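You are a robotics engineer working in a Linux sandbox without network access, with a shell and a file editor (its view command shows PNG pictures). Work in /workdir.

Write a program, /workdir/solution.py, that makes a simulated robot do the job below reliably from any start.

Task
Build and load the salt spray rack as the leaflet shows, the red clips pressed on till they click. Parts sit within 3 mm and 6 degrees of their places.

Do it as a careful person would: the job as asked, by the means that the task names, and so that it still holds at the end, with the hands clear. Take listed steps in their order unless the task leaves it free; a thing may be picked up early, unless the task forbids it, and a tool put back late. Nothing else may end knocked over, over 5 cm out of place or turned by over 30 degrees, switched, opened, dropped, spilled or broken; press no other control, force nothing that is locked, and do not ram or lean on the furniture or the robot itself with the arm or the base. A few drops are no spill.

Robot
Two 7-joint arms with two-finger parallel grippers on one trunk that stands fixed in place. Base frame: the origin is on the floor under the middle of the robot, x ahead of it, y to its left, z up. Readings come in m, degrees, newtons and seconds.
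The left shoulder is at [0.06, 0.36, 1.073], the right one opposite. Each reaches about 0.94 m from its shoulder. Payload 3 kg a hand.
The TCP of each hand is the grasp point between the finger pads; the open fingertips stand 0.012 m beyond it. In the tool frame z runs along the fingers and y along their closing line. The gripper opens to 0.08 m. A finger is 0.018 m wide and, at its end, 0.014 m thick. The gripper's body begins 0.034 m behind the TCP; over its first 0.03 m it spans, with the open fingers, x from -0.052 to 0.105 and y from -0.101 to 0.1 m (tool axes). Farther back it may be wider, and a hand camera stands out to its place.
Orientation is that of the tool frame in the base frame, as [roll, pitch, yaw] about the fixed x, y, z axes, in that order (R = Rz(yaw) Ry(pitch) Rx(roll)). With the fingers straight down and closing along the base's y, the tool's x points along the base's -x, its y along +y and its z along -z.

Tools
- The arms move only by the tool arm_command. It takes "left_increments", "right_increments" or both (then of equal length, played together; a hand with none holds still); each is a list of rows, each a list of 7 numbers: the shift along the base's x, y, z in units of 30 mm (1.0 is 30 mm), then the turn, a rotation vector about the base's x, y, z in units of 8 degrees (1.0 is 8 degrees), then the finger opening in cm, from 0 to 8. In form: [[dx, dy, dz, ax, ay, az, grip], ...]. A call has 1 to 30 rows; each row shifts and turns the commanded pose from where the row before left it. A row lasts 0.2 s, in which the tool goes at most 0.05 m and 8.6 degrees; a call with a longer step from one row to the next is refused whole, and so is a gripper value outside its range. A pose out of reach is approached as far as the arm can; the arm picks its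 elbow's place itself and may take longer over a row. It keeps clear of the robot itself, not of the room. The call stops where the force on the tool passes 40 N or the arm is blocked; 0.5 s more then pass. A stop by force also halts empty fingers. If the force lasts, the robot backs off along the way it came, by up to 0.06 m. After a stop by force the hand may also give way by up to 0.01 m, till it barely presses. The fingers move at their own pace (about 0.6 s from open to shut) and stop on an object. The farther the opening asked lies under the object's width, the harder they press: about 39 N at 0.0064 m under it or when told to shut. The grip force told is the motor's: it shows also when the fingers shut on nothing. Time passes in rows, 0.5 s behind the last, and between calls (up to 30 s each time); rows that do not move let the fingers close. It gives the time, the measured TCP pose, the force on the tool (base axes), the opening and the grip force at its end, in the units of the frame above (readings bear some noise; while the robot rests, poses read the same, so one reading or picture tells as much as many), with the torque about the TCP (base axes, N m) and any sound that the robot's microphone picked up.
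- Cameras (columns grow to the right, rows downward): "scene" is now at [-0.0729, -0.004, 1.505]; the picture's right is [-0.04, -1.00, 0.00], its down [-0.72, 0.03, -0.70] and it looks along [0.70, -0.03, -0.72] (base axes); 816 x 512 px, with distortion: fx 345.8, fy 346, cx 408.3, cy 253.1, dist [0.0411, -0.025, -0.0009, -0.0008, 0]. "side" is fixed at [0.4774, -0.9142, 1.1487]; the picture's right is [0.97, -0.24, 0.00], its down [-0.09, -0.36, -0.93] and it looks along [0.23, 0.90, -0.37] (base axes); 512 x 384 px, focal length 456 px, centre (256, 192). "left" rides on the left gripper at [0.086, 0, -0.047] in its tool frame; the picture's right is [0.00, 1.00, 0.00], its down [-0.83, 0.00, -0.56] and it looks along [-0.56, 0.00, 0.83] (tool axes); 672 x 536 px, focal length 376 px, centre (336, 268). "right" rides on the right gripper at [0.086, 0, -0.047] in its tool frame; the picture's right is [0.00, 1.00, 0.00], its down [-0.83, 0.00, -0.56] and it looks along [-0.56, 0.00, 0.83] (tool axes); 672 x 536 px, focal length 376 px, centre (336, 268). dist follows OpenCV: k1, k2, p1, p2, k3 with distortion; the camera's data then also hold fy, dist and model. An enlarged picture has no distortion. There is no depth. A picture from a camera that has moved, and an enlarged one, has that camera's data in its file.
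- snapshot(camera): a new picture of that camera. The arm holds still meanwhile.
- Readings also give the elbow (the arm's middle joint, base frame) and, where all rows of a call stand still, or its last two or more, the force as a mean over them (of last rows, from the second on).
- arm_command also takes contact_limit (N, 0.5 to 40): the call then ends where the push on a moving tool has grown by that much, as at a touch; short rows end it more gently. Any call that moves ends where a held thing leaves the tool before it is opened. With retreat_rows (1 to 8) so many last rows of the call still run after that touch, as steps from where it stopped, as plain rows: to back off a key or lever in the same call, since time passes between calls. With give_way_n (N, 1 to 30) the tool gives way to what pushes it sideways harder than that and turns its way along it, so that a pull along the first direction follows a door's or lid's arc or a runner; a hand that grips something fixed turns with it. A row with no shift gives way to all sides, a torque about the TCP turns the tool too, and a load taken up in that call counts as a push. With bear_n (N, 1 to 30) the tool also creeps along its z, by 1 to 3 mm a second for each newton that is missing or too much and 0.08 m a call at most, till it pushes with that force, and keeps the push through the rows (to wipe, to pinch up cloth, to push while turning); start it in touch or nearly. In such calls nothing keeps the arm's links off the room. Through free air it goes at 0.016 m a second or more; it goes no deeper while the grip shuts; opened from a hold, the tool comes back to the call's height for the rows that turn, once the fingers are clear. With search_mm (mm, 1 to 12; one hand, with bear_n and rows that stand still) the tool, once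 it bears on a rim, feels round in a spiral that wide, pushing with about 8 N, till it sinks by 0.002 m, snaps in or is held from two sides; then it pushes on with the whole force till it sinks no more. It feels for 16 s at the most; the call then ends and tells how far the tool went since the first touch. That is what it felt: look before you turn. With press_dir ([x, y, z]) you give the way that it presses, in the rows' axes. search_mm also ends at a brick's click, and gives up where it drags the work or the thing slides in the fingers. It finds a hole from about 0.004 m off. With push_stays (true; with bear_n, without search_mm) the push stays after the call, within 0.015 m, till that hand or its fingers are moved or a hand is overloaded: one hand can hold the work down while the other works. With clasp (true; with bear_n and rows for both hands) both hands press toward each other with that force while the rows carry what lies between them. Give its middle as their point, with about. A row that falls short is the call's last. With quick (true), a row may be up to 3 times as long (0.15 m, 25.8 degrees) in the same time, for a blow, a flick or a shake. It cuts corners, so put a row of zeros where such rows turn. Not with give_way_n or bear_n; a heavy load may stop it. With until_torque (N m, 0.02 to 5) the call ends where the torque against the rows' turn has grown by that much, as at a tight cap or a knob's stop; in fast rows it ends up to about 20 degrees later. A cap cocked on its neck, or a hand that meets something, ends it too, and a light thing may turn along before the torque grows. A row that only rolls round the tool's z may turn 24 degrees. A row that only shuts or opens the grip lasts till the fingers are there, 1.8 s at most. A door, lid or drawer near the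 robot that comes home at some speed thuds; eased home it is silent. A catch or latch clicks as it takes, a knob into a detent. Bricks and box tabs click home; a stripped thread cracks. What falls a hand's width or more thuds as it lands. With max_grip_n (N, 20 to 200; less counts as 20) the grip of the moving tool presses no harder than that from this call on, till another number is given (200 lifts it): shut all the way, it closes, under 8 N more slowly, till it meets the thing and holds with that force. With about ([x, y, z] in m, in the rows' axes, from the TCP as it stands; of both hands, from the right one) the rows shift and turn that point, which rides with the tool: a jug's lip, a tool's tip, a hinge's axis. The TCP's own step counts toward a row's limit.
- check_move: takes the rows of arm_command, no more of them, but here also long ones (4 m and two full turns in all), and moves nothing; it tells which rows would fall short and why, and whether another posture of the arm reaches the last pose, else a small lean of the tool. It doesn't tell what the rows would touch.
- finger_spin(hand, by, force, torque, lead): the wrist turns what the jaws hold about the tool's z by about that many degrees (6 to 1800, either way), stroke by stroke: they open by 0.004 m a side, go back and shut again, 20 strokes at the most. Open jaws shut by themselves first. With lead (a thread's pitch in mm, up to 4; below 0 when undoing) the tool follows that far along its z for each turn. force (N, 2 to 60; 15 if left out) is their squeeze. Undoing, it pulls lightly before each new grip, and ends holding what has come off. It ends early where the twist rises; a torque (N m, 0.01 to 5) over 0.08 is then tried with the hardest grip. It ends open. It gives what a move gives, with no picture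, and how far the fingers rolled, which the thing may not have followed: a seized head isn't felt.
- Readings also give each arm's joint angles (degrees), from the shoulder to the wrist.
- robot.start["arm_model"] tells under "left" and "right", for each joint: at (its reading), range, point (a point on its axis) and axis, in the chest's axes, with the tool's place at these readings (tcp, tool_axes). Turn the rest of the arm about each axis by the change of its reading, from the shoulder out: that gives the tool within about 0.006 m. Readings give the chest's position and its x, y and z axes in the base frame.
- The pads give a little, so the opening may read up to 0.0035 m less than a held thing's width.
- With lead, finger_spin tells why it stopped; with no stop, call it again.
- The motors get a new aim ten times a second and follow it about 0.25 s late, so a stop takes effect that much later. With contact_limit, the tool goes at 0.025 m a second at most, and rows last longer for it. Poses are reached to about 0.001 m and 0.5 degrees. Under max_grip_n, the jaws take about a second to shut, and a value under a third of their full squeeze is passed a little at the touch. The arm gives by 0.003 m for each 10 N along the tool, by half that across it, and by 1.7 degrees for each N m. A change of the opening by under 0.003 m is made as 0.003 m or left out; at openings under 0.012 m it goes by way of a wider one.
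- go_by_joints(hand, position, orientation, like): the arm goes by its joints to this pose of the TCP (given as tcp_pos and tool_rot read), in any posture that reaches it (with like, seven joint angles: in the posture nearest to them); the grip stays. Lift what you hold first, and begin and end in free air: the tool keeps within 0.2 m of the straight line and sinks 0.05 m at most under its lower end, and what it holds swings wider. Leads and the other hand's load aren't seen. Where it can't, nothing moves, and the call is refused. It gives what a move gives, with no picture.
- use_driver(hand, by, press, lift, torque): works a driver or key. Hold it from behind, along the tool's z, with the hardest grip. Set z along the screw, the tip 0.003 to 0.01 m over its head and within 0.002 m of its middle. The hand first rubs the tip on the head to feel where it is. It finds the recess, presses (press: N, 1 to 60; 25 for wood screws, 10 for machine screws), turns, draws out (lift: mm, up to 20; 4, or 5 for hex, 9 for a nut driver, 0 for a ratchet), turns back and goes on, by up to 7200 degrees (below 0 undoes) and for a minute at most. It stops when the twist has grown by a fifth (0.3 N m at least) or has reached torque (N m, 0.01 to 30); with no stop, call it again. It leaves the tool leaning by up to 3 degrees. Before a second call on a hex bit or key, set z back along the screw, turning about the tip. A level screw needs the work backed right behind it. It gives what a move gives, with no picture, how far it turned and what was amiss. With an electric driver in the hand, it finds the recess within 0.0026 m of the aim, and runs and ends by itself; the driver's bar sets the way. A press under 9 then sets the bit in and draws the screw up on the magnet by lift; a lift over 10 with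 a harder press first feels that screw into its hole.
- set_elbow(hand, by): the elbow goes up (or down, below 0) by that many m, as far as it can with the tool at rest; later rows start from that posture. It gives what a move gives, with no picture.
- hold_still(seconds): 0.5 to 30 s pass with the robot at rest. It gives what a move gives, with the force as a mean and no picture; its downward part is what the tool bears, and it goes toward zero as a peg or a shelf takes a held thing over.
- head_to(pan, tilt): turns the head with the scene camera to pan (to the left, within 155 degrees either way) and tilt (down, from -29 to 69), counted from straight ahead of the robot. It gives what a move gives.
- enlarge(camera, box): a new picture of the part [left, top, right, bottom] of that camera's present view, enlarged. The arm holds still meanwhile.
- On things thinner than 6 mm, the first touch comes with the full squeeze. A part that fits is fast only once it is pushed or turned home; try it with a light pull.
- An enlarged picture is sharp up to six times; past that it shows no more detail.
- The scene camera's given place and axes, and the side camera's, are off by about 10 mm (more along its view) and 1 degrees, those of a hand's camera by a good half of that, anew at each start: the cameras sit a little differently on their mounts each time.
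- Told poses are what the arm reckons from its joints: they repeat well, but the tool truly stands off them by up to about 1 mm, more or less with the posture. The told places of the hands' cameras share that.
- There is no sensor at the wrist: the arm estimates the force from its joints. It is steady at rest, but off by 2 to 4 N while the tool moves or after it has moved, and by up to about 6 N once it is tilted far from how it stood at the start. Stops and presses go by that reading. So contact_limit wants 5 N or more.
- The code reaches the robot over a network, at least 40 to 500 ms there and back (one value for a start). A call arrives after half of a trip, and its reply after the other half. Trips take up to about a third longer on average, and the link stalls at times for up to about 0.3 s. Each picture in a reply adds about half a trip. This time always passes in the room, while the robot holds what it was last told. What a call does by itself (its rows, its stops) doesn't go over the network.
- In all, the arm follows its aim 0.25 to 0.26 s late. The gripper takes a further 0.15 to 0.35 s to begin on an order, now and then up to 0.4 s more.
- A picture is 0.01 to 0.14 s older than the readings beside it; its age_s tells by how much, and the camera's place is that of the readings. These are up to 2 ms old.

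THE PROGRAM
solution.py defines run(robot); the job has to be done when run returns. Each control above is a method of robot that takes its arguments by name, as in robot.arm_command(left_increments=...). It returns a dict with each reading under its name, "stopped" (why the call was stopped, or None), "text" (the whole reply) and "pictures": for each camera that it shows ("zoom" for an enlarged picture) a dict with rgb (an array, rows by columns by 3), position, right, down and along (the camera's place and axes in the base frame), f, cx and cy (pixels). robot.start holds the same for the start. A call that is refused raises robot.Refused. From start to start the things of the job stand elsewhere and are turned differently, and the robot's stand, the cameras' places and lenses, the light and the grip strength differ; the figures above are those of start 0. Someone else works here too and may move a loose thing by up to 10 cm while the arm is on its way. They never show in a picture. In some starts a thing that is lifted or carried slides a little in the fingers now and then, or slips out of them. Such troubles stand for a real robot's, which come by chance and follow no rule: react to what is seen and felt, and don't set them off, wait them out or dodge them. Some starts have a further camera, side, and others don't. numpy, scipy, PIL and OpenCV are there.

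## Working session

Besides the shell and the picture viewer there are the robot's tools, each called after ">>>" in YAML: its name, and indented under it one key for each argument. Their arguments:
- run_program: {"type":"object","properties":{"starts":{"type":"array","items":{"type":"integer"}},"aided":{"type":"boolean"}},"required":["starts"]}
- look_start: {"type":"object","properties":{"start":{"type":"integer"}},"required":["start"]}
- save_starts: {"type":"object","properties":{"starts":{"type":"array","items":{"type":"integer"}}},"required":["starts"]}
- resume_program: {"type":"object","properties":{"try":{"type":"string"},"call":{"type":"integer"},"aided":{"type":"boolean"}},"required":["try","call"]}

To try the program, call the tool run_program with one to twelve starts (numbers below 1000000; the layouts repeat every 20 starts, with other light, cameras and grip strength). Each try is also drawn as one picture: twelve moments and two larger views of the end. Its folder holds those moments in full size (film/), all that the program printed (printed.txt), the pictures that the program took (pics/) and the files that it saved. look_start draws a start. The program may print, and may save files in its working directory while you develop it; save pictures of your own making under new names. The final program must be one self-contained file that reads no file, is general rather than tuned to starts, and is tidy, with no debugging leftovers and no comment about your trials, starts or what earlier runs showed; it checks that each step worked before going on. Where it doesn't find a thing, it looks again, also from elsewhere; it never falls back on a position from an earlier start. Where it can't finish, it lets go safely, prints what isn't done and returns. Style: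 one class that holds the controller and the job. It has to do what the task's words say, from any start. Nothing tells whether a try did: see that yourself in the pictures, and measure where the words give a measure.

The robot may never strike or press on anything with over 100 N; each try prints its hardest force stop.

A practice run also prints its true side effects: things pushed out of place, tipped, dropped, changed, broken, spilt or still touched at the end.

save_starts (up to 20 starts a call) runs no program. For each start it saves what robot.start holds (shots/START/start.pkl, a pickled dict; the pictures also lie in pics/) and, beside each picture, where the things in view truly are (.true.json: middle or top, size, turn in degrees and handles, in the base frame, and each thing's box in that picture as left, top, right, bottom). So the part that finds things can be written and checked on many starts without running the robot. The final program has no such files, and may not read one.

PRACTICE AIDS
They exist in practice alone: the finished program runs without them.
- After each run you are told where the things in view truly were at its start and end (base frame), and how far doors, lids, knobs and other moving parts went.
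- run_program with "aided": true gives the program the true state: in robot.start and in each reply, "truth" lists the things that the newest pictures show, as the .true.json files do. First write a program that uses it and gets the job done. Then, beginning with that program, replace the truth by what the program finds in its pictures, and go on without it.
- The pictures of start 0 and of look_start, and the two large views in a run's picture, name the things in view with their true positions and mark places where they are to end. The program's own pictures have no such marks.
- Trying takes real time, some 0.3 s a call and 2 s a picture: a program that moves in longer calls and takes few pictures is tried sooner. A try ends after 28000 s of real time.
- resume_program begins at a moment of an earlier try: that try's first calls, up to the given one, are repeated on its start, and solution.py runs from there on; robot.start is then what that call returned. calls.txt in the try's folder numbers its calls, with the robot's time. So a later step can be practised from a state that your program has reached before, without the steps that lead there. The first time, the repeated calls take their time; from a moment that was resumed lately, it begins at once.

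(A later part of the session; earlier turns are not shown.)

```bash
cd /workdir && cat src/g_kinds.py src/h_plan.py src/z_run.py
```

```text
# ---------------------------------------------------------------------------------------------
# Kinds of things: how they look, how they can lie, how they can be held, and where they belong
# ---------------------------------------------------------------------------------------------

PAD = pose(3 * MM * Z)
UPRIGHT = np.eye(4)[None]
GENTLE_GRIP, FULL_GRIP = 20, 200
HEAD_WIDTH = 18


def pinches(closing, toward, width, spots, leans, cost=0, opening=np.inf):
    """Grips that close along one axis of a part and come from another, leaning by some degrees.
    The pads' foremost corner gets to one of the spots. Each is a tool pose, a width, a cost and,
    where only one will do, an opening."""
    square = pose(axes=np.array([np.cross(closing, toward), closing, toward]).T)
    return [(pose((np.array(spot) - toward * 9 * (np.cos(lean * DEG) + abs(np.sin(lean * DEG)))) * MM)
             @ square @ turn(Y, lean) @ inverse(PAD), width * MM, cost, opening * MM)
            for spot in spots for lean in leans]


def half_turns(height):
    return np.r_[UPRIGHT, at_mm(0, 0, height / 2) @ turn(np.eye(3), 180) @ at_mm(0, 0, -height / 2)]


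def fixture(name, form, colour, sure, blocks_view=True):
    """A thing that stays where it is. sure: the likeness from which on a find is not in doubt."""
    return Record(name=name, shape=form, colour=colour, count=1, rests=UPRIGHT, fixture=True, sure=sure,
                  blocks_view=blocks_view)


def part(name, form, colour, count, twins, grips, rests, depth, host=None, drop=1.5, squeeze=FULL_GRIP,
         gives=((0, 0),), lookalikes=()):
    """twins: the turns that leave it looking the same. rests: the ways it can lie, each with the
    cost of putting it down so. depth: how far it goes into its seat. host: the kind of part that
    the seat is in. drop: how far it may slide down there by itself. squeeze: the hardest grip it
    takes. gives: by how many degrees a grip may be rolled and swung, as the part yields to it."""
    tools, widths, costs, openings = map(np.array, zip(*grips))
    return Record(name=name, shape=form, colour=colour, count=count, fixture=False, blocks_view=True,
                  twins=twins, grips=Record(tools=tools, widths=widths, costs=costs, openings=openings),
                  rests=np.array([r for r, _ in rests]), rest_costs=[c for _, c in rests],
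                  depth=depth * MM, host=host, drop=drop * MM, squeeze=squeeze,
                  gives=np.array(gives), lookalikes=lookalikes)


def bolt(finish, colour):
    on_shank = [grip for x, y, _ in np.swapaxes(turn(Z, range(0, 60, 10))[:, :3, :3], 1, 2)
                for grip in pinches(y, x, 11.8, [4.5 * x + 29 * Z], range(-60, 61, 10), 2)]
    return part(finish + " bolt", BOLT, colour, 2, turn(Z, np.arange(0, 360, 60)),
                pinches(Y, -Z, HEAD_WIDTH, [(0, 0, 42)], range(-50, 51, 5)) + on_shank,
                [(np.eye(4), 6), (turn(X, 86), 1), (turn(X, 180), np.inf)], 45, BARS, drop=34,
                gives=[give for give in YIELDS if not give[0]])


TENS = range(-60, 61, 10)
YIELDS = list(product((0, -4, 4, -8, 8, -12, 12), (0, -15, 15, -30, 30, -45, 45)))
TWOFOLD, ROUND = turn(Z, [0, 180]), turn(Z, np.arange(0, 360, 15))

RACK_BASE = fixture("base", BASE, "grey", 1, blocks_view=False)
BOARDS = [fixture("specimen board", SPECIMEN_BOARD, "wood", 1.33, blocks_view=False),
          fixture("frame board", FRAME_BOARD, "wood", 1.13, blocks_view=False)]
CLUTTER = [fixture("leaflet", LEAFLET, "cream", 1.26), fixture("tub", TUB, "cream", 1.03),
           fixture("rag", RAG, "yellow", 0.9)]

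CHEEKS = part("cheek", CHEEK, "blue", 2, TWOFOLD,
              pinches(Y, -Z, 8, [(0, 0, 46)], TENS) + pinches(Y, -Z, 8, [(-30, 0, 40), (30, 0, 40)], TENS, 1)
              + [grip for s in (-1, 1) for grip in
                 pinches(s * X, Y, 35, [(0, 3.3, 72)], s * np.array([-45, -30, 40, 50, 60]), 4, 38)
                 + pinches(s * X, Y, 35, [(0, 3.3, 73.6)], s * np.array([0, 30]), 4, 38)
                 + pinches(s * Z, Y, 75, [(0, 3.3, 37.5)], range(-45, 46, 15), 2, 80)],
              [(np.eye(4), 3), (turn(X, 90), 0)], 17, lookalikes=[at_mm(0, 0, 6), at_mm(0, 0, -6)])
BARS = part("bar", BAR, "white", 2, half_turns(12),
            [grip for y in (0, -25, 25, -45, 45, -68, 68, -94, 94)
             for grip in pinches(X, -Z, 26, [(0, y, 1.5)], range(-50, 51, 10), (y / 45) ** 2 + 8 * (abs(y) > 80))],
            [(np.eye(4), 0), (turn(Y, 90), np.inf)], 12, CHEEKS, drop=5,
            gives=YIELDS + [(side * roll, 0) for roll in (18, 24, 30) for side in (-1, 1)],
            lookalikes=[at_mm(0, y, 0) for y in (-20, -10, 10, 20)])
CLIPS = part("clip", CLIP, "red", 2, TWOFOLD,
             pinches(Y, -Z, 15.6, [(0, 0, 4)], range(-60, 61, 5))
             + pinches(Y, -Z, 15.6, [(-8, 0, 4), (8, 0, 4)], (-45, -40, 40, 45), 0.5)
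             + pinches(Y, -Z, 15.6, [(-27, 0, 10.5), (27, 0, 10.5)], TENS, 5)
             + pinches(Y, Z, 15.6, [(x, 0, 18.3) for x in (-27, 0, 27)], TENS)
             + pinches(Y, Z, 15.6, [(0, 0, 12), (0, 0, 7)], (-20, 0, 20), 2)
             + [grip for closing in (Z, -Z) for y, cost in ((6.3, 0), (1, 2))
                for grip in pinches(closing, Y, 10.6, [(-27, y, 14.5), (27, y, 14.5)], TENS, cost)],
             [(np.eye(4), 1), (turn(X, 90), 0), (turn(X, 180), 0), (turn(Y, 90), 2)], 9.2, CHEEKS, gives=YIELDS)
ZINC, YELLOW, BLACK = bolt("zinc", "grey"), bolt("yellow", "yellow"), bolt("black", "black")
PANELS = part("panel", PANEL, "mirror", 1, half_turns(70), pinches(Y, -Z, 50, [(0, 0, 47)], TENS)
              + [grip for s in (-1, 1) for grip in pinches(s * Y, X, 50, [(0.3, 0, 45)], range(-20, 21, 5), 8)],
              [(np.eye(4), np.inf), (turn(Y, 90), 0)], 16.3, squeeze=GENTLE_GRIP)
COLLECTORS = part("collector", COLLECTOR, "cream", 1, ROUND, pinches(Y, -Z, 32, [(0, 0, 37)], range(-130, 131, 10)),
                  [(np.eye(4), 0), (turn(X, 90), 4)], 15, squeeze=GENTLE_GRIP, lookalikes=[half_turns(60)[1]])
FUNNELS = part("funnel", FUNNEL, "orange", 1, ROUND, pinches(Y, -Z, 56, [(0, 0, 47)], range(-130, 131, 10))
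               + pinches(Y, X, 10, [(3.5, 0, 12)], TENS, 4),
               [(np.eye(4), 4), (turn(X, 67), 2), (turn(X, 180), np.inf)], 34.7, COLLECTORS, squeeze=GENTLE_GRIP)
FRAME_PARTS = [CHEEKS, BARS, CLIPS]
PARTS = FRAME_PARTS + [FUNNELS, PANELS, COLLECTORS, YELLOW, BLACK, ZINC]

# The leaflet's steps: for each, the kinds of part and their seats on the base.
BAR_SEATS = [at_mm(28 + x, 0, PLATE + 63) for x in (NOTCH, -NOTCH)]
STEPS = [[(CHEEKS, seat) for seat in CHEEK_SEATS[::-1]],
         [(BARS, seat) for seat in BAR_SEATS],
         [(CLIPS, seat @ at_mm(0, 0, 75 - 9.2)) for seat in CHEEK_SEATS[::-1]],
         [(kind, seat @ at_mm(0, y * HOLE_PITCH, 12 - 45))
          for seat in BAR_SEATS for kind, y in ((ZINC, 1), (YELLOW, 0), (BLACK, -1))],
         [(PANELS, PANEL_SEAT)],
         [(COLLECTORS, COLLECTOR_SEAT)],
         [(FUNNELS, COLLECTOR_SEAT @ at_mm(0, 0, 60 - 34.7))]]

# Where the boards keep their parts.
HOMES = [(CHEEKS, FRAME_BOARD, at_mm(-65, y, 8)) for y in (20, 85)] + [(PANELS, SPECIMEN_BOARD, at_mm(35, -68, 8))]


# ---------------------------------------------------------------------------------------------
# Planning: which hand and which grip take a part from where it lies to its seat
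# ---------------------------------------------------------------------------------------------

WIDE_OPEN = 0.08
REGRIP_COST = 6
BENCH_FRONT, BENCH_SIDE = 0.22, 0.6


def make_room(things, base):
    """Maps of the heights of some things on the bench, as they are and with growing margins."""
    heights = height_map(things, base[2, 3])
    return Record(base=base, bare=heights, tight=widened(heights, 2), loose=widened(heights, 7), wide=widened(heights, 22))


def brink(base, points):
    """The risk that a part which falls at some points leaves the bench: 1 at its edge."""
    x, y, _ = np.moveaxis(carry(inverse(base), points), -1, 0)
    return np.exp(-np.minimum(BENCH_FRONT + x, BENCH_SIDE - np.abs(y)) / 0.05)


def ways(kind, grips, gives, up):
    """The tool poses and costs, by twin, give and grip, of all ways to put a hand on a part."""
    square = kind.twins[:, None, None] @ grips.tools
    pads, (roll, swing) = pose((square @ PAD)[..., :3, 3]), gives.T[:, :, None]
    tools = pads @ turn(up, swing) @ turn(unit(np.cross(square[..., :3, 1], up)), roll) @ inverse(pads) @ square
    costs = grips.costs + (roll / 5) ** 2 + np.where(swing != 0, 6 + np.abs(swing) / 4, 0)
    return tools, np.broadcast_to(costs, tools.shape[:3])


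def squared(where, grip):
    """A part's pose in the tool's frame once the closing pads have turned and centred it for a grip."""
    closing, pads = where[:3, :3] @ grip[:3, 1], PAD[:3, 3]
    square = PAD @ turn(unit(np.cross(closing, Y)), np.arccos(min(closing[1], 1)) / DEG) @ inverse(PAD) @ where
    return pose(Y * (pads - (square @ grip @ PAD)[:3, 3])) @ square


def lift_needed(room, tools, openings):
    """How much higher the hand has to be to keep clear of things, and to keep well clear."""
    fingers, palm = carry(tools, finger_points(openings)), carry(tools, PALM_POINTS)
    return (np.maximum(0.7 * MM - headroom(room.tight, fingers), 4 * MM - headroom(room.loose, palm)),
            np.maximum(-headroom(room.loose, fingers), 10 * MM - headroom(room.wide, palm)))


def least_openings(form, axes, tools, widths):
    """How wide the fingers must open to come straight down over a part (infinite if they cannot)."""
    alone, openings = pose((0.8, 0, 0), axes), np.full(len(tools), np.inf)
    room = make_room([Record(shape=form, pose=alone)], pose(-Z))
    for extra in np.array([8, 12, 17, 24, 32, 44]) * MM:
        left = np.flatnonzero(np.isinf(openings) & (widths + extra <= WIDE_OPEN))
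        left = left[lift_needed(room, alone @ tools[left], widths[left] + extra - 1.5 * MM)[0] <= 0]
        openings[left] = widths[left] + extra
    return openings


def within_reach(arm, tools):
    return norm(carry(tools, -0.207 * Z) - arm.points[0]) < 0.81


def posture_cost(arm, room, tools):
    """The strain of an arm at some tool poses, and how near its wrist comes to things."""
    joints, strain = solve_arm(arm, tools)
    spare = headroom(room.wide, wrist_points(arm, joints))
    return strain + np.where(spare > 5 * MM, 2 * np.exp(-spare.clip(0) / 0.02), np.inf)


def rate(arm, room, kind, grips, gives, places, lift):
    """All ways in which a hand has the room and the reach to hold a part at one of some places,
    if need be staying higher by up to lift. The places differ by a shift and a turn about z."""
    tools, costs = ways(kind, grips, gives, places[0][2, :3])
    lean = np.arccos(np.clip(-(places[0] @ tools)[..., 2, 2], -1, 1)) / DEG
    twin, give, grip = np.nonzero(lean < 68)
    tools, costs = tools[twin, give, grip], (costs + (lean / 35) ** 2)[twin, give, grip]
    place, way = np.nonzero(within_reach(arm, places[:, None] @ tools))
    openings = grips.openings[grip]
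    unset = np.unique(way[np.isinf(openings[way])])
    openings[unset] = least_openings(kind.shape, places[0][:3, :3], tools[unset], grips.widths[grip[unset]])
    place, way = (a[np.isfinite(openings[way])] for a in (place, way))
    needed, wanted = lift_needed(room, places[place] @ tools[way], openings[way])
    place, way, needed, wanted = (a[needed <= lift] for a in (place, way, needed.clip(0), wanted))
    at, cost = pose(np.outer(needed, Z)) @ places[place] @ tools[way], costs[way]
    if len(way):
        cost = cost + posture_cost(arm, room, at) + np.sqrt(needed / MM) + 1.5 * (wanted > needed + 2 * MM)
    return Record(cost=cost, tool=at, place=place, twin=twin[way], give=gives[give[way]], grip=grip[way],
                  opening=openings[way], lift=needed)


def cheapest(options, whim, extra=0):
    """The best one of some rated ways, or None. With some whim, a nearly best one will do."""
    costs = options.cost + extra
    if not np.isfinite(costs).any():
        return None
    best = (costs + whim * RANDOM.random(len(costs))).argmin()
    return Record(**{**{key: values[best] for key, values in vars(options).items()}, "cost": costs[best]})


def least_by(groups, count, costs):
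    least = np.full(count, np.inf)
    np.minimum.at(least, groups, costs)
    return least


def rate_taking(arm, room, thing):
    """The ways to take a part. One that swings the part round needs room for that."""
    kind, height = thing.kind, np.ptp(carry(thing.pose, thing.shape.corners)[:, 2])
    options = rate(arm, room, kind, kind.grips, kind.gives, thing.pose[None], min(5 * MM, 0.7 * MM + 0.35 * height))
    for i in np.flatnonzero(np.isfinite(options.cost) & (options.give[:, 1] != 0)):
        pivot = pose((options.tool[i] @ PAD)[:3, 3])
        swept = pivot @ turn(Z, options.give[i, 1] * np.linspace(0.25, 1, 4)) @ inverse(pivot) @ thing.pose
        points = carry(swept, kind.shape.skin[:150])
        blocked = ground(room.tight, points) - points[..., 2]
        options.cost[i] += 60 * (blocked > 1.5 * MM).mean(1).max() + (np.inf if blocked.max() > 15 * MM else 0)
    return options


def rate_seating(arm, room, kind, grips, seat):
    return rate(arm, room, kind, grips, kind.gives[np.abs(kind.gives).max(1) < 5], seat[None], kind.drop)


def rate_parking(arm, room, kind, grips, lot):
    return rate(arm, room, kind, grips, kind.gives[:1], lot.places, lot.drop)


def parking_lots(arms, room, thing, seat):
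    """Good free places on the bench to put a part down on its way to a seat, in groups that lie
    alike. Without a seat they are well away from where the part lay."""
    kind, form, base, lots = thing.kind, thing.shape, room.base, []
    spots = np.array(list(product(range(-180, 150, 15), range(-540, 541, 20), [0]))) * MM
    at, yaws = carry(base, spots), np.arange(0, 360, 30)
    apart = norm(at - middle_of(thing))
    detour = 12 * np.exp(-(apart / 0.1) ** 2) + apart if seat is None else 2 * (apart + norm(at - seat[:3, 3]))
    far = [(np.maximum(0, norm((at - arm.points[0])[:, :2]) - 0.62) / 0.07) ** 2 for arm in arms.values()]
    for rest, rest_cost in zip(kind.rests, kind.rest_costs):
        lying = rest @ pose(-(form.low + form.high) / 2)
        lying[2, 3] -= lowest(form, lying)
        alike = (np.abs((lying @ kind.twins)[:, 2, :3] - lying[2, :3]).max(1) < 0.01).sum()
        places = base @ pose(spots) @ turn(Z, yaws[yaws < 360 / alike])[:, None] @ lying
        points = carry(places, sparse(form.edges.at, 10 * MM))
        floor = ground(room.bare, points).min(-1)
        places[..., 2, 3] += floor - base[2, 3]
        costs = REGRIP_COST + rest_cost + detour + 8 * brink(base, points).max(-1) \
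            + 1.5 * (ground(room.wide, points).max(-1) > floor + MM) + (floor > base[2, 3] + MM)
        costs[(ground(room.loose, points).max(-1) > floor + MM) | (floor > base[2, 3] + 10 * MM)] = np.inf
        chosen = sorted({(i, k) for i, row in enumerate(costs) for strain in (*far, sum(far))
                         for k in spread_out(at, row + strain, 4)})
        if chosen:
            chosen = tuple(np.transpose(chosen))
            lots.append(Record(places=places[chosen], costs=costs[chosen],
                               drop=5 * MM if lying[2, 3] < 12 * MM else MM))
    return lots


def spread_out(spots, costs, count):
    """Yields the indices of some cheap spots that are not next to each other."""
    for _ in range(count):
        if np.isfinite(costs.min()):
            yield costs.argmin()
            costs = np.where(norm(spots - spots[costs.argmin()]) < 0.06, np.inf, costs)


def onward_costs(arms, room, kind, seat, lots):
    """For each hand and grip, what it costs to get a part to its seat from there, by way of some
    lots if need be; without a seat, to one of the lots. Notes the same for the lots' places."""
    count, onward = len(kind.grips.costs), {}
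    for hand in HANDS:
        onward[hand] = np.full(count, np.inf)
        if seat is not None:
            options = rate_seating(arms[hand], room, kind, kind.grips, seat)
            onward[hand] = least_by(options.grip, count, options.cost)
    holds = [(lot, hand, rate_parking(arms[hand], room, kind, kind.grips, lot)) for lot in lots for hand in HANDS]
    for lot in lots:
        lot.onward = lot.costs + (0 if seat is None else np.inf)
    for _ in range(4):
        for lot, hand, hold in holds:
            lot.onward = np.minimum(lot.onward, lot.costs + least_by(hold.place, len(lot.places), hold.cost + onward[hand][hold.grip]))
        for lot, hand, hold in holds:
            onward[hand] = np.minimum(onward[hand], least_by(hold.grip, count, hold.cost + lot.onward[hold.place]))
    return onward


def plan_taking(arms, room, thing, seat, whim):
    """The hand and the grip with which to start a part toward its seat, or None."""
    taking = {hand: rate_taking(arms[hand], room, thing) for hand in HANDS}
    for relay in (False, True):
        onward = onward_costs(arms, room, thing.kind, seat, parking_lots(arms, room, thing, seat) if relay else [])
        moves = [Record(hand=hand, thing=thing, **vars(best)) for hand in HANDS
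                 if (best := cheapest(taking[hand], whim, onward[hand][taking[hand].grip]))]
        move = min(moves, key=lambda m: m.cost, default=None)
        if move and move.cost < 2 * REGRIP_COST or not any(np.isfinite(t.cost).any() for t in taking.values()):
            break
    return move


def plan_putting(arms, room, held, seat, whim):
    """Where and how to put down a held part: in its seat, or at a place on its way there. Or None."""
    kind, arm = held.thing.kind, arms[held.hand]
    grip = Record(tools=inverse(held.pose)[None], widths=kind.grips.widths[[held.grip]],
                  openings=kind.grips.openings[[held.grip]], costs=np.zeros(1))
    moves = []
    if seat is not None and (best := cheapest(rate_seating(arm, room, kind, grip, seat), whim)):
        moves.append(Record(seated=True, goal=seat, **vars(best)))
    if not moves or moves[0].cost > 2 * REGRIP_COST:
        lots = parking_lots(arms, room, held.thing, seat)
        onward_costs(arms, room, kind, seat, lots)
        for lot in lots:
            options = rate_parking(arm, room, kind, grip, lot)
            if best := cheapest(options, whim, np.minimum(lot.onward, 99 + lot.costs)[options.place]):
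                moves.append(Record(seated=False, goal=lot.places[best.place], **vars(best)))
    return min(moves, key=lambda m: m.cost, default=None)


def dragged(thing, spots, strokes):
    """The poses that a part goes through when some spots of it are drawn along by some strokes."""
    middle = middle_of(thing)
    spread = (norm((carry(thing.pose, thing.shape.skin) - middle)[:, :2]) ** 2).mean()
    step, moves = strokes / 6, [pose(np.broadcast_to(middle, spots.shape))]
    for _ in range(6):
        lever = (moves[-1][:, :3, :3] @ ((spots - middle) * (1, 1, 0))[..., None])[..., 0]
        spin = np.cross(lever, step) / (spread + norm(lever) ** 2)[:, None]
        moves.append(pose(moves[-1][:, :3, 3] + step - np.cross(spin, lever), (turn(Z, spin[:, 2] / DEG) @ moves[-1])[:, :3, :3]))
    return np.array(moves) @ pose(-middle) @ thing.pose


def rate_dragging(arm, room, thing):
    """Random strokes of the shut fingers, pressed on top of a part."""
    count, skin, own = 8000, carry(thing.pose, thing.shape.skin), height_map([thing], 0)
    tops = skin[(skin[:, 2] > ground(own, skin) - MM) & (skin[:, 2] < 3 * MM - ground(widened(-own, 3), skin))]
    if not len(tops):
        return Record(cost=np.zeros(0))
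    spots = tops[RANDOM.integers(len(tops), size=count)]
    heading, lean = turn(Z, RANDOM.uniform(0, 360, (2, count)))[..., :3, 0]
    tools = tool_pose(np.zeros(3), lean * RANDOM.uniform(0, 55 * DEG, (count, 1)), RANDOM.uniform(-np.pi, np.pi, count))
    tips = carry(tools, box(18, 29, (12, 12)) * MM)
    tools[:, :3, 3] = spots - tips[np.arange(count), tips[..., 2].argmin(1)]
    strokes = heading * RANDOM.uniform(0.02, 0.13, (count, 1))
    paths = pose(np.linspace(0, strokes, 7)) @ tools
    good = np.flatnonzero(within_reach(arm, paths).all(0))[:3000]
    good = good[headroom(own, carry(tools[good], np.r_[finger_points(0), PALM_POINTS])) > -1.5 * MM]
    for tools in paths:
        good = good[lift_needed(room, tools[good], 0)[0] <= 0]
    if not len(good):
        return Record(cost=np.zeros(0))
    poses = dragged(thing, spots[good], strokes[good])
    swept = carry(poses, thing.shape.skin[:100])
    jams = (ground(room.bare, swept) > swept[..., 2] + 2 * MM).mean(-1).max(0)
    nearest = norm((swept[-1] - arm.points[0])[..., :2]).min(-1)
    cost = 150 * jams + 12 * brink(room.base, swept[-1]).max(-1) + 30 * norm(strokes[good]) \
        + 100 * np.maximum(0, nearest - 0.75) + sum(posture_cost(arm, room, paths[i, good]) for i in (0, -1)) / 3
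    return Record(cost=cost, tool=paths[0, good], stroke=strokes[good], result=poses[-1])


def come_to_rest(room, thing, move):
    """The part as it will lie after a drag, which tips it over if it stands on a narrow side."""
    skin, where = carry(thing.pose, thing.shape.skin), move.result
    headings = turn(Z, np.arange(0, 360, 2))[:, :3, 0]
    widths = np.ptp(skin @ headings.T, axis=0) + (headings @ unit(move.stroke) < 0.8)
    if np.ptp(skin[:, 2]) > 1.5 * widths.min():
        middle = middle_of(thing)
        where = pose(middle + move.stroke) @ turn(np.cross(Z, headings[widths.argmin()]), 90) @ pose(-middle) @ thing.pose
    where = levelled(thing.kind, where)
    where[2, 3] -= headroom(room.bare, carry(where, thing.shape.edges.at)).clip(0)
    return Record(kind=thing.kind, shape=thing.shape, pose=where)


def taking_cost(arms, room, thing):
    return min(rate_taking(arm, room, thing).cost.min(initial=70) for arm in arms.values())


def plan_dragging(arms, room, thing):
    """A stroke that drags or tips a part to where it is easier to take, or None."""
    moves = []
    for hand, arm in arms.items():
        options = rate_dragging(arm, room, thing)
        for _ in range(40):
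            if best := cheapest(options, 4):
                moves.append(Record(hand=hand, thing=thing, **vars(best)))
                unlike = norm(carry(options.result, thing.shape.corners) - carry(best.result, thing.shape.corners)).max(-1)
                options.cost[unlike < 0.02] = np.inf
    for move in moves:
        move.cost += taking_cost(arms, room, come_to_rest(room, thing, move))
    return min(moves, key=lambda m: m.cost, default=None)


def run(robot):
    builder = RackBuilder(robot)
    try:
        builder.build()
    except (Stuck, Setback, robot.Refused) as trouble:
        builder.doubts.append(str(trouble))
    builder.finish()
    builder.report()
```

```bash
cd /workdir && echo '{}' > tmp/cfg.json && python dev/build.py tail_dev && python -c "import ast;ast.parse(open('solution.py').read())" && cat dev/s.sh && cat src/a_geom.py src/b_shapes.py
```

```text
#!/bin/bash
python sm.py "$@" | sed 's/<host[^>]*>//g; s/STOP([a-z]* hand): it sank[^)]*)/SANK/g; s/STOP([a-z]* hand): it felt[^)]*)/FELT/g' | cut -c1-${W:-380}
"""Builds and loads the salt spray rack as its leaflet shows.

Every part is known by its shape. The hand cameras find each part and measure its pose by fitting
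the shape's edges to the pictures. A planner picks the hand and the grip that can take the part
from where it lies to its place; where no single grip can, it puts the part down in between.
"""
from contextlib import suppress
from itertools import chain, islice, product
from types import SimpleNamespace as Record

import cv2
import numpy as np
from scipy import ndimage
from scipy.optimize import linear_sum_assignment
from scipy.spatial import ConvexHull
from scipy.spatial.transform import Rotation

MM = 0.001
DEG = np.pi / 180
X, Y, Z = np.eye(3)
HANDS = ("left", "right")
RANDOM = np.random.default_rng(0)


# ---------------------------------------------------------------------------------------------
# Poses: 4 x 4 matrices, single or stacked
# ---------------------------------------------------------------------------------------------

def pose(at=(0, 0, 0), axes=np.eye(3)):
    at, axes = np.asarray(at, float), np.asarray(axes, float)
    out = np.zeros(np.broadcast_shapes(at.shape[:-1], axes.shape[:-2]) + (4, 4))
    out[..., :3, :3], out[..., :3, 3], out[..., 3, 3] = axes, at, 1
    return out


def turn(axis, degrees):
    """The pose turned about an axis through the origin."""
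    spin = np.asarray(axis) * np.asarray(degrees)[..., None] * DEG
    return pose(axes=Rotation.from_rotvec(spin.reshape(-1, 3)).as_matrix().reshape(*spin.shape, 3))


def inverse(a):
    back = np.swapaxes(a[..., :3, :3], -1, -2)
    return pose(-(back @ a[..., :3, 3:])[..., 0], back)


def carry(a, points):
    """Points of a pose's own frame, in the outer frame."""
    points = np.asarray(points, float)
    shift = a[..., :3, 3] if points.ndim == 1 else a[..., None, :3, 3]
    return points @ np.swapaxes(a[..., :3, :3], -1, -2) + shift


def nudged(a, step):
    """A pose shifted by step[:3] and turned about its origin by step[3:], in the outer axes."""
    return pose(a[:3, 3] + step[:3], (Rotation.from_rotvec(step[3:]) * Rotation.from_matrix(a[:3, :3])).as_matrix())


def between(a, b):
    """The step that nudges pose a into pose b."""
    spin = Rotation.from_matrix(b[..., :3, :3] @ np.swapaxes(a[..., :3, :3], -1, -2)).as_rotvec()
    return np.concatenate([b[..., :3, 3] - a[..., :3, 3], spin], -1)


def norm(v):
    return np.linalg.norm(v, axis=-1)


def unit(v):
    return v / np.maximum(norm(v), 1e-12)[..., None]


# ---------------------------------------------------------------------------------------------
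# Shapes: unions of convex pieces, given in mm
# ---------------------------------------------------------------------------------------------

def box(x, y, z):
    """Corners of a box; each side is a (low, high) pair, or one size about zero."""
    sides = [(-s / 2, s / 2) if np.isscalar(s) else s for s in (x, y, z)]
    return np.array(list(product(*sides)), float)


def lathe(profile, sides=32, at=(0, 0)):
    """Corners of a body turned about z from (radius, z) pairs."""
    a = (np.arange(sides) + 0.0) * 2 * np.pi / sides
    return np.array([(at[0] + r * c, at[1] + r * s, z) for r, z in profile
                     for c, s in zip(np.cos(a), np.sin(a))])


def outline(corners, facing):
    """A closed line drawn on a face: the rim of a hole or of a label."""
    corners = np.asarray(corners, float) * MM
    return [(a, b, facing, facing) for a, b in zip(corners, np.roll(corners, -1, 0))]


def convex_piece(corners):
    points = np.asarray(corners, float) * MM
    hull = ConvexHull(points)
    edges = []
    for i, face in enumerate(hull.simplices):
        for k, j in enumerate(hull.neighbors[i]):
            n1, n2 = hull.equations[i, :3], hull.equations[j, :3]
            if i < j and n1 @ n2 < 0.9999:
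                edges.append((*points[np.delete(face, k)], n1, n2))
    planes = np.unique(hull.equations.round(7), axis=0)
    return Record(normals=planes[:, :3], offsets=planes[:, 3], edges=edges, faces=points[hull.simplices],
                  low=points.min(0), high=points.max(0))


def depth_outside(pieces, points, reach):
    """How far points lie outside some convex pieces (below zero: inside), up to reach."""
    out = np.full(len(points), reach)
    for piece in pieces:
        near = np.flatnonzero(((points > piece.low - reach) & (points < piece.high + reach)).all(1))
        out[near] = np.minimum(out[near], (points[near] @ piece.normals.T + piece.offsets).max(1))
    return out


def edge_points(lines, pieces, step):
    """Points along those lines that are not buried in some pieces, with the faces beside them."""
    rows = []
    for a, b, n1, n2 in lines:
        count = max(1, round(norm(b - a) / (step * MM)))
        rows += [(a + (b - a) * (i + 0.5) / count, unit(b - a), n1, n2) for i in range(count)]
    at, along, n1, n2 = np.array(rows).transpose(1, 0, 2)
    bend = (n1 * n2).sum(1)
    across = unit(n1 - bend[:, None] * n2), unit(n2 - bend[:, None] * n1)
    probes = n1 - across[1], n2 - across[0], n1 + across[1], n2 + across[0]
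    bare = np.all([depth_outside(pieces, at + 0.1 * MM * p, MM) > 0 for p in probes], 0)
    return Record(at=at[bare], along=along[bare], n1=n1[bare], n2=n2[bare],
                  sharp=((bend < 0.85) | (bend > 0.99995))[bare])


def shape(solids, lines=(), step=2):
    """A shape with its convex pieces, points along its edges and points on its skin."""
    pieces = [convex_piece(s) for s in solids]
    edges = edge_points([e for p in pieces for e in p.edges] + list(lines), pieces, step)
    faces = np.concatenate([p.faces for p in pieces])
    area = norm(np.cross(faces[:, 1] - faces[:, 0], faces[:, 2] - faces[:, 0])) / 2
    random = np.random.default_rng(0)
    chosen = random.choice(len(faces), 600, p=area / area.sum())
    skin = np.einsum("nk,nkd->nd", random.dirichlet((1, 1, 1), len(chosen)), faces[chosen])
    skin = skin[depth_outside(pieces, skin, MM) > -0.01 * MM]
    corners = np.concatenate(solids) * MM
    return Record(pieces=pieces, edges=edges, skin=skin, corners=corners[ConvexHull(corners).vertices],
                  low=corners.min(0), high=corners.max(0), step=step * MM)


def lowest(form, where):
    return carry(where, form.corners)[..., 2].min(-1)


def middle_of(thing):
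    return carry(thing.pose, (thing.shape.low + thing.shape.high) / 2)


def gaps(points, things, reach):
    """How far each point stays from the nearest of some things, up to reach."""
    flat = points.reshape(-1, 3)
    out = np.full(len(flat), reach)
    for thing in things:
        ends = carry(thing.pose, thing.shape.corners)
        near = np.flatnonzero(((flat > ends.min(0) - reach) & (flat < ends.max(0) + reach)).all(1))
        if len(near):
            local = carry(inverse(thing.pose), flat[near])
            out[near] = np.minimum(out[near], depth_outside(thing.shape.pieces, local, reach))
    return out.reshape(points.shape[:-1])


def hidden(points, eye, things, grow):
    """Which points have one of the things, grown a little, between them and the eye."""
    out = np.zeros(len(points), bool)
    for thing in things:
        back = inverse(thing.pose)
        local, origin = carry(back, points), carry(back, eye)
        rays = unit(local - origin)
        for piece in thing.shape.pieces:
            middle = (piece.low + piece.high) / 2 - origin
            radius = norm(piece.high - piece.low) / 2 + 2 * abs(grow)
            near = np.flatnonzero(~out & (middle @ middle - (rays @ middle) ** 2 < radius ** 2))
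            if len(near):
                a = local[near] @ piece.normals.T + piece.offsets - grow
                b = piece.normals @ origin + piece.offsets - grow
                t = a / np.where(a == b, 1e-12, a - b)
                enter, leave = np.where(a >= b, t, 0).max(1), np.where(a < b, t, 1).min(1)
                out[near] = enter < leave
    return out


# ---------------------------------------------------------------------------------------------
# The things of the job. Each part's origin is its lowest point on its axis when it is in place.
# ---------------------------------------------------------------------------------------------

def socket(length, width, depth, wall, lead, where):
    """The four walls of a slot that runs along x; their tops slope down to both sides."""
    section = [(0, -8), (0, depth), (lead, depth + lead), (wall - lead, depth + lead), (wall, depth), (wall, -8)]
    walls = []
    for s in (-1, 1):
        walls.append([(e * (length / 2 + wall), s * (width / 2 + d), z) for d, z in section for e in (-1, 1)])
        walls.append([(s * (length / 2 + d), e * (width / 2 + lead), z) for d, z in section for e in (-1, 1)])
    return [carry(where, np.array(w) * MM) / MM for w in walls]


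def flat_rectangle(x, y, z):
    return [(x[0], y[0], z), (x[1], y[0], z), (x[1], y[1], z), (x[0], y[1], z)]


def at_mm(x, y, z):
    return pose(np.array([x, y, z]) * MM)


PLATE = 14
CHEEK_SEATS = [at_mm(28, y, PLATE) for y in (85, -85)]
PANEL_SLOT = at_mm(-70, -55, PLATE) @ turn(Y, 20) @ at_mm(0, 0, 4)
PANEL_SEAT = PANEL_SLOT @ at_mm(-0.15, 0, 0) @ turn(Y, 1.5)
COLLECTOR_SEAT = at_mm(-60, 70, PLATE)
NOTCH, HOLE_PITCH = 26, 50

BASE = shape([box(180, 230, (0, PLATE)), lathe([(20.5, PLATE), (20.5, PLATE + 15)], at=(-60, 70))]
             + [w for seat in CHEEK_SEATS for w in socket(90.8, 8.8, 15, 7.2, 2, seat)]
             + socket(50.8, 2.6, 15, 4.6, 1.3, PANEL_SLOT @ turn(Z, 90)),
             outline(lathe([(16.5, PLATE + 15)], at=(-60, 70)), Z)
             + [line for y in (-50, 0, 50)
                for line in outline(flat_rectangle((-32, -20), (y - 20, y + 20), PLATE + 1), Z)], step=4)

FRAME_BOARD = shape([box(260, 220, (0, 8))]
                    + [box((-117, -13), (y - 11, y + 11), (8, 21)) for y in (20, 85)]
                    + [box((x - 5, x + 5), (-100, -30), (8, 22)) for x in (-100, -40)]
                    + [box((22, 126), (y - 5, y + 5), (8, 18)) for y in (-55, 55)], step=4)

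HOLDERS = [(x, y) for x in (-95, -35) for y in (-70, 0, 70)] + [(90, 0)]
SPECIMEN_BOARD = shape([box(260, 220, (0, 8)), box((28, 42), (-100, -36), (8, 24))]
                       + [lathe([(14, 8), (14, 32)], 20, at) for at in HOLDERS],
                       [line for at in HOLDERS for line in outline(lathe([(6.2, 32)], 12, at), Z)], step=4)


def upright_slab(section, thickness):
    return np.array([(x, y, z) for x, z in section for y in (-thickness / 2, thickness / 2)])


CHEEK = shape([box(90, 8, (0, 63)),
               upright_slab([(-17.5, 0), (17.5, 0), (17.5, 73), (15.5, 75), (-15.5, 75), (-17.5, 73)], 8)]
              + [upright_slab([(34.5 * s, 0), (45 * s, 0), (45 * s, 75), (36.5 * s, 75), (34.5 * s, 73)], 8)
                 for s in (-1, 1)])

BAR = shape([box(26, 160, (0, 12)), box(16, 200, (0, 12)), box(26, (90, 100), (0, 12)), box(26, (-100, -90), (0, 12))],
            [line for y in (-HOLE_PITCH, 0, HOLE_PITCH) for z, facing in ((12, Z), (0, -Z))
             for line in outline(lathe([(6.7, z)], 18, (0, y)), facing)])

CLIP = shape([box(85.6, 15.6, (9.2, 19.8)), box(22, (4.3, 7.8), (0, 10)), box(22, (-7.8, -4.3), (0, 10))], step=1.5)

BOLT = shape([lathe([(4.8, 0), (5.9, 1.5), (5.9, 46)], 24), lathe([(10.39, 45), (10.39, 51.6), (9.4, 52.5)], 6)],
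             step=1.5)

PANEL = shape([box(2, 50, (0, 70))])

COLLECTOR = shape([lathe([(16, 0), (16, 60)])], outline(lathe([(12.4, 60)]), Z))

FUNNEL = shape([lathe([(5, 0), (5, 26)], 24), lathe([(5, 25), (28, 53), (28, 63)])], outline(lathe([(26.5, 63)]), Z))

LEAFLET = shape([carry(turn(Y, 30), box((0, 4), 420, (3, 302))), box((0, 195), 420, (0, 3))], step=10)
TUB = shape([box(300, y, (0, 76)) for y in ((104, 108), (-108, -104))]
            + [box(x, 216, (0, 76)) for x in ((146, 150), (-150, -146))]
            + [lathe([(90, 70), (40, 140)], 16)], step=10)
RAG = shape([lathe([(85, 0), (75, 35), (40, 65)], 16)], step=10)

# The gripper in its tool frame. A finger is given for a shut gripper, on the side of +y.
FINGER = shape([box(18, (0, 14.5), (-6, 12)),
                np.r_[box(18, (8, 16), (-6, -6)), box(21, (11, 27), (-36, -21))]], step=4)
PALM = shape([box(43, 205, (-105, -34)), box((-52, -20), 36, (-84, -42)), box((72, 112), 32, (-86, -45)),
              np.r_[box((20, 20), 12, (-98, -84)), box((80, 80), 12, (-78, -64))],
              lathe([(46, -295), (46, -100)], 12), box(110, 175, (-148, -105))], step=10)
CAMERA = at_mm(85.8, 0, -47.5) @ turn(Y, -34.2) @ turn(Z, 90)
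DOWN = turn(Y, 180)

# Edges of the wide open fingers' pads, which a hand's camera sees in every picture.
PAD_LINES = [((8.7, 0, -5), (8.7, 0, -0.5)), ((8.7, 1, -6), (8.7, 8.4, -6)), ((8.7, 9.4, -5), (8.7, 9.4, 7)),
             ((7.7, 1.5, 10), (7.7, 12, 10)), ((-8.7, 1, -6), (-8.7, 7.5, -6)), ((8.7, 14.5, -5), (8.7, 14.5, 7)),
             ((-8.7, 0, -5), (-8.7, 0, -0.5)), ((7.7, 8.5, -6), (-7.7, 8.5, -6))]
OPEN_PADS = Record(pieces=[], edges=edge_points(
    [(*(np.add(ends, 40 * Y) * (1, side, 1) * MM), X, X) for ends in PAD_LINES for side in (-1, 1)], [], 1))


def finger_poses(opening):
    return [turn(Z, a) @ pose(Y * opening / 2) for a in (0, 180)]
```

>>> run_program:
  starts: [61,74,76,78,73]

```text
start 61: the program ran to its end; ended at 963 s after 382 calls; force stops 0; side effects: none; picture: runs/019_start61/film.png
truly, at the start (base frame, m): rack cheek middle [0.695, 0.272, 0.785], turned -95.0 degrees; hanger bar middle [0.797, 0.178, 0.764], turned -95.0 degrees; rack cheek middle [0.689, 0.207, 0.785], turned -95.0 degrees; hanger bar middle [0.927, 0.231, 0.746], turned 109.0 degrees; zinc sample bolt middle [0.919, -0.424, 0.766], turned 91.0 degrees; zinc sample bolt middle [0.727, -0.469, 0.774], turned -15.0 degrees; passivated sample bolt middle [0.693, -0.244, 0.766], turned 44.0 degrees; passivated sample bolt middle [0.715, -0.29, 0.774], turned -90.0 degrees; oxide sample bolt middle [0.696, -0.365, 0.774], turned 5.0 degrees; oxide sample bolt middle [0.827, -0.443, 0.774], turned 20.0 degrees; fog collector middle [0.785, -0.29, 0.778], turned -90.0 degrees; fog funnel middle [0.905, -0.347, 0.757], turned -20.0 degrees; reference panel middle [0.785, -0.428, 0.783], turned -90.0 degrees; locking clip middle [0.659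, 0.337, 0.748], turned -85.0 degrees; locking clip middle [0.629, 0.004, 0.748], turned 132.0 degrees; frame board middle [0.752, 0.182, 0.751], turned -95.0 degrees
truly, at the end (base frame, m): rack cheek middle [0.82, -0.015, 0.791], turned -90.0 degrees; hanger bar middle [0.794, -0.101, 0.822], turned -90.0 degrees; rack cheek middle [0.82, -0.185, 0.791], turned -90.0 degrees; hanger bar middle [0.846, -0.101, 0.822], turned -90.0 degrees; zinc sample bolt middle [0.794, -0.051, 0.81], turned 29.0 degrees; zinc sample bolt middle [0.845, -0.051, 0.81], turned -150.0 degrees; passivated sample bolt middle [0.794, -0.101, 0.81], turned 30.0 degrees; passivated sample bolt middle [0.846, -0.101, 0.81], turned 90.0 degrees; oxide sample bolt middle [0.845, -0.151, 0.81], turned 89.0 degrees; oxide sample bolt middle [0.793, -0.152, 0.81], turned 90.0 degrees; fog collector middle [0.731, -0.03, 0.784], turned -16.0 degrees; fog funnel middle [0.731, -0.03, 0.81], turned 44.0 degrees; reference panel middle [0.737, -0.154, 0.79], turned -90.0 degrees; locking clip middle [0.82, -0.185, 0.83], turned -91.0 degrees; locking clip middle [0.82, -0.015, 0.83], turned -90.0 degrees
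survey done, missing []
SETBACK #45 the hand was stopped on its way
SETBACK #137 the bar is not where it was
seated 15 of 15, calls 382, sim 963 s, real 1580 s

start 74: the program ran to its end; ended at 300 s after 108 calls; force stops 0; side effects: none; picture: runs/019_start74/film.png
truly, at the start (base frame, m): rack cheek middle [0.677, 0.426, 0.785], turned -85.0 degrees; hanger bar middle [0.794, 0.351, 0.764], turned -85.0 degrees; rack cheek middle [0.683, 0.362, 0.785], turned -85.0 degrees; hanger bar middle [0.935, 0.327, 0.746], turned 75.0 degrees; zinc sample bolt middle [0.815, -0.273, 0.774], turned 66.0 degrees; zinc sample bolt middle [0.685, -0.311, 0.774], turned -16.0 degrees; passivated sample bolt middle [0.672, -0.149, 0.774], turned -8.0 degrees; passivated sample bolt middle [0.715, -0.14, 0.774], turned -90.0 degrees; oxide sample bolt middle [0.732, -0.244, 0.774], turned 93.0 degrees; oxide sample bolt middle [0.593, -0.081, 0.766], turned -93.0 degrees; fog collector middle [0.761, -0.114, 0.778], turned 2.0 degrees; fog funnel middle [0.893, -0.252, 0.757], turned 176.0 degrees; reference panel middle [0.785, -0.278, 0.783], turned -90.0 degrees; locking clip middle [0.608, 0.275, 0.752], turned -175.0 degrees; locking clip middle [0.635, 0.177, 0.748], turned 91.0 degrees; specimen board middle [0.75, -0.21, 0.756], turned -90.0 degrees
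truly, at the end (base frame, m): rack cheek middle [0.818, 0.135, 0.791], turned -90.0 degrees; hanger bar middle [0.844, 0.051, 0.822], turned -90.0 degrees; rack cheek middle [0.818, -0.035, 0.791], turned 90.0 degrees; hanger bar middle [0.976, 0.306, 0.746], turned 65.0 degrees; zinc sample bolt middle [0.815, -0.273, 0.774], turned 66.0 degrees; zinc sample bolt middle [0.685, -0.311, 0.774], turned -16.0 degrees; passivated sample bolt middle [0.672, -0.149, 0.774], turned -8.0 degrees; passivated sample bolt middle [0.715, -0.14, 0.774], turned -90.0 degrees; oxide sample bolt middle [0.732, -0.244, 0.774], turned 93.0 degrees; oxide sample bolt middle [0.593, -0.081, 0.766], turned -93.0 degrees; fog collector middle [0.761, -0.114, 0.778], turned 2.0 degrees; fog funnel middle [0.893, -0.252, 0.757], turned 176.0 degrees; reference panel middle [0.785, -0.278, 0.783], turned -90.0 degrees; locking clip middle [0.608, 0.275, 0.752], turned -175.0 degrees; locking clip middle [0.635, 0.177, 0.748], turned 91.0 degrees
survey done, missing []
STUCK no bar can be found and taken
seated 3 of 15, calls 108, sim 300 s, real 470 s

start 76: the program ran to its end; ended at 984 s after 302 calls; force stops 0; side effects: none; picture: runs/019_start76/film.png
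truly, at the start (base frame, m): rack cheek middle [0.687, 0.332, 0.785], turned -82.0 degrees; hanger bar middle [0.807, 0.262, 0.764], turned -82.0 degrees; rack cheek middle [0.696, 0.267, 0.785], turned -82.0 degrees; hanger bar middle [0.904, 0.25, 0.751], turned -82.0 degrees; zinc sample bolt middle [0.619, -0.47, 0.766], turned -172.0 degrees; zinc sample bolt middle [0.751, -0.448, 0.766], turned -45.0 degrees; passivated sample bolt middle [0.655, -0.24, 0.774], turned -90.0 degrees; passivated sample bolt middle [0.715, -0.24, 0.774], turned -90.0 degrees; oxide sample bolt middle [0.797, -0.307, 0.774], turned -101.0 degrees; oxide sample bolt middle [0.677, -0.472, 0.766], turned 180.0 degrees; fog collector middle [0.752, -0.174, 0.767], turned -163.0 degrees; fog funnel middle [0.896, -0.299, 0.771], turned 50.0 degrees; reference panel middle [0.785, -0.378, 0.783], turned -90.0 degrees; locking clip middle [0.612, 0.253, 0.748], turned 1.0 degrees; locking clip middle [0.636, -0.142, 0.748], turned -12.0 degrees; specimen board middle [0.75, -0.31, 0.756], turned -90.0 degrees
truly, at the end (base frame, m): rack cheek middle [0.818, 0.035, 0.792], turned 90.0 degrees; hanger bar middle [0.793, -0.05, 0.822], turned -90.0 degrees; rack cheek middle [0.818, -0.135, 0.791], turned -90.0 degrees; hanger bar middle [0.838, 0.421, 0.746], turned -71.0 degrees; zinc sample bolt middle [0.619, -0.47, 0.766], turned -172.0 degrees; zinc sample bolt middle [0.751, -0.448, 0.766], turned -45.0 degrees; passivated sample bolt middle [0.655, -0.24, 0.774], turned -90.0 degrees; passivated sample bolt middle [0.715, -0.24, 0.774], turned -90.0 degrees; oxide sample bolt middle [0.797, -0.307, 0.774], turned -101.0 degrees; oxide sample bolt middle [0.677, -0.472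, 0.766], turned 180.0 degrees; fog collector middle [0.776, -0.491, 0.77], turned -152.0 degrees; fog funnel middle [0.896, -0.299, 0.771], turned 50.0 degrees; reference panel middle [0.785, -0.378, 0.783], turned -90.0 degrees; locking clip middle [0.597, 0.247, 0.748], turned 19.0 degrees; locking clip middle [0.636, -0.142, 0.748], turned -12.0 degrees
survey done, missing []
SETBACK #119 the fingers met something beside the bar
SETBACK #129 the fingers met something beside the bar
SETBACK #139 the fingers met something beside the bar
SETBACK #149 the fingers met something beside the bar
SETBACK #159 the fingers met something beside the bar
SETBACK #169 the fingers met something beside the bar
SETBACK #179 the fingers met something beside the bar
SETBACK #189 the fingers met something beside the bar
SETBACK #199 the fingers met something beside the bar
SETBACK #209 the fingers met something beside the bar
SETBACK #219 the fingers met something beside the bar
SETBACK #229 the fingers met something beside the bar
SETBACK #239 the fingers met something beside the bar
SETBACK #249 the fingers met something beside the bar
SETBACK #259 the fingers met something beside the bar
SETBACK #269 the fingers met something beside the bar
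SETBACK #279 the fingers met something beside the bar
SETBACK #289 the fingers met something beside the bar
SETBACK #299 the fingers met something beside the bar
STUCK a bar does not go into its place
seated 3 of 15, calls 302, sim 983 s, real 1292 s

start 78: the program ran to its end; ended at 908 s after 350 calls; force stops 0; side effects: none; picture: runs/019_start78/film.png
truly, at the start (base frame, m): rack cheek middle [0.695, 0.25, 0.785], turned -90.0 degrees; hanger bar middle [0.787, 0.147, 0.764], turned 101.0 degrees; rack cheek middle [0.695, 0.185, 0.785], turned -90.0 degrees; hanger bar middle [0.898, 0.139, 0.751], turned 90.0 degrees; zinc sample bolt middle [0.852, -0.505, 0.766], turned -22.0 degrees; zinc sample bolt middle [0.688, -0.491, 0.766], turned -2.0 degrees; passivated sample bolt middle [0.631, -0.268, 0.774], turned 37.0 degrees; passivated sample bolt middle [0.767, -0.232, 0.759], turned -180.0 degrees; oxide sample bolt middle [0.725, -0.322, 0.774], turned -29.0 degrees; oxide sample bolt middle [0.851, -0.418, 0.774], turned 46.0 degrees; fog collector middle [0.785, -0.29, 0.778], turned -90.0 degrees; fog funnel middle [0.937, -0.308, 0.771], turned 27.0 degrees; reference panel middle [0.785, -0.428, 0.783], turned -90.0 degrees; locking clip middle [0.789, 0.315, 0.748], turned -127.0 degrees; locking clip middle [0.621, 0.065, 0.754], turned 180.0 degrees; frame board middle [0.76, 0.165, 0.751], turned -90.0 degrees
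truly, at the end (base frame, m): rack cheek middle [0.818, -0.015, 0.791], turned -90.0 degrees; hanger bar middle [0.844, -0.1, 0.822], turned 90.0 degrees; rack cheek middle [0.818, -0.185, 0.791], turned -90.0 degrees; hanger bar middle [0.791, -0.101, 0.822], turned 90.0 degrees; zinc sample bolt middle [0.791, -0.052, 0.81], turned -91.0 degrees; zinc sample bolt middle [0.844, -0.05, 0.81], turned 150.0 degrees; passivated sample bolt middle [0.845, -0.1, 0.81], turned 31.0 degrees; passivated sample bolt middle [0.791, -0.101, 0.81], turned 145.0 degrees; oxide sample bolt middle [0.845, -0.15, 0.81], turned -150.0 degrees; oxide sample bolt middle [0.792, -0.151, 0.81], turned 150.0 degrees; fog collector middle [0.73, -0.03, 0.784], turned -15.0 degrees; fog funnel middle [0.73, -0.03, 0.811], turned 58.0 degrees; reference panel middle [0.735, -0.155, 0.79], turned -90.0 degrees; locking clip middle [0.818, -0.185, 0.83], turned 89.0 degrees; locking clip middle [0.818, -0.015, 0.83], turned 90.0 degrees
survey done, missing []
SETBACK #170 the clip is not where it was
seated 15 of 15, calls 350, sim 908 s, real 1483 s

start 73: the program ran to its end; ended at 890 s after 327 calls; force stops 0; side effects: none; picture: runs/019_start73/film.png
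truly, at the start (base frame, m): rack cheek middle [0.627, 0.286, 0.785], turned -90.0 degrees; hanger bar middle [0.737, 0.201, 0.764], turned -90.0 degrees; rack cheek middle [0.627, 0.221, 0.785], turned -90.0 degrees; hanger bar middle [0.902, 0.166, 0.746], turned 96.0 degrees; zinc sample bolt middle [0.573, -0.36, 0.774], turned -17.0 degrees; zinc sample bolt middle [0.741, -0.435, 0.766], turned 126.0 degrees; passivated sample bolt middle [0.592, -0.203, 0.774], turned 129.0 degrees; passivated sample bolt middle [0.665, -0.24, 0.774], turned -90.0 degrees; oxide sample bolt middle [0.665, -0.31, 0.774], turned -90.0 degrees; oxide sample bolt middle [0.785, -0.458, 0.748], turned -3.0 degrees; fog collector middle [0.712, -0.242, 0.778], turned -145.0 degrees; fog funnel middle [0.624, -0.471, 0.771], turned -130.0 degrees; reference panel middle [0.735, -0.378, 0.783], turned -90.0 degrees; locking clip middle [0.803, 0.207, 0.756], turned 131.0 degrees; locking clip middle [0.58, 0.027, 0.748], turned -26.0 degrees; frame board middle [0.692, 0.201, 0.751], turned -90.0 degrees
truly, at the end (base frame, m): rack cheek middle [0.768, 0.035, 0.791], turned -90.0 degrees; hanger bar middle [0.793, -0.051, 0.822], turned -90.0 degrees; rack cheek middle [0.768, -0.135, 0.791], turned -90.0 degrees; hanger bar middle [0.742, -0.05, 0.822], turned 90.0 degrees; zinc sample bolt middle [0.793, 0.0, 0.81], turned -90.0 degrees; zinc sample bolt middle [0.741, 0.001, 0.81], turned 90.0 degrees; passivated sample bolt middle [0.741, -0.05, 0.81], turned -150.0 degrees; passivated sample bolt middle [0.794, -0.051, 0.81], turned 151.0 degrees; oxide sample bolt middle [0.793, -0.101, 0.81], turned 150.0 degrees; oxide sample bolt middle [0.742, -0.1, 0.81], turned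 -31.0 degrees; fog collector middle [0.68, 0.02, 0.784], turned 101.0 degrees; fog funnel middle [0.68, 0.02, 0.811], turned 56.0 degrees; reference panel middle [0.686, -0.105, 0.79], turned -90.0 degrees; locking clip middle [0.768, 0.035, 0.83], turned -90.0 degrees; locking clip middle [0.768, -0.135, 0.83], turned 90.0 degrees; specimen board middle [0.7, -0.31, 0.756], turned -90.0 degrees
survey done, missing []
seated 15 of 15, calls 327, sim 890 s, real 1374 s
```

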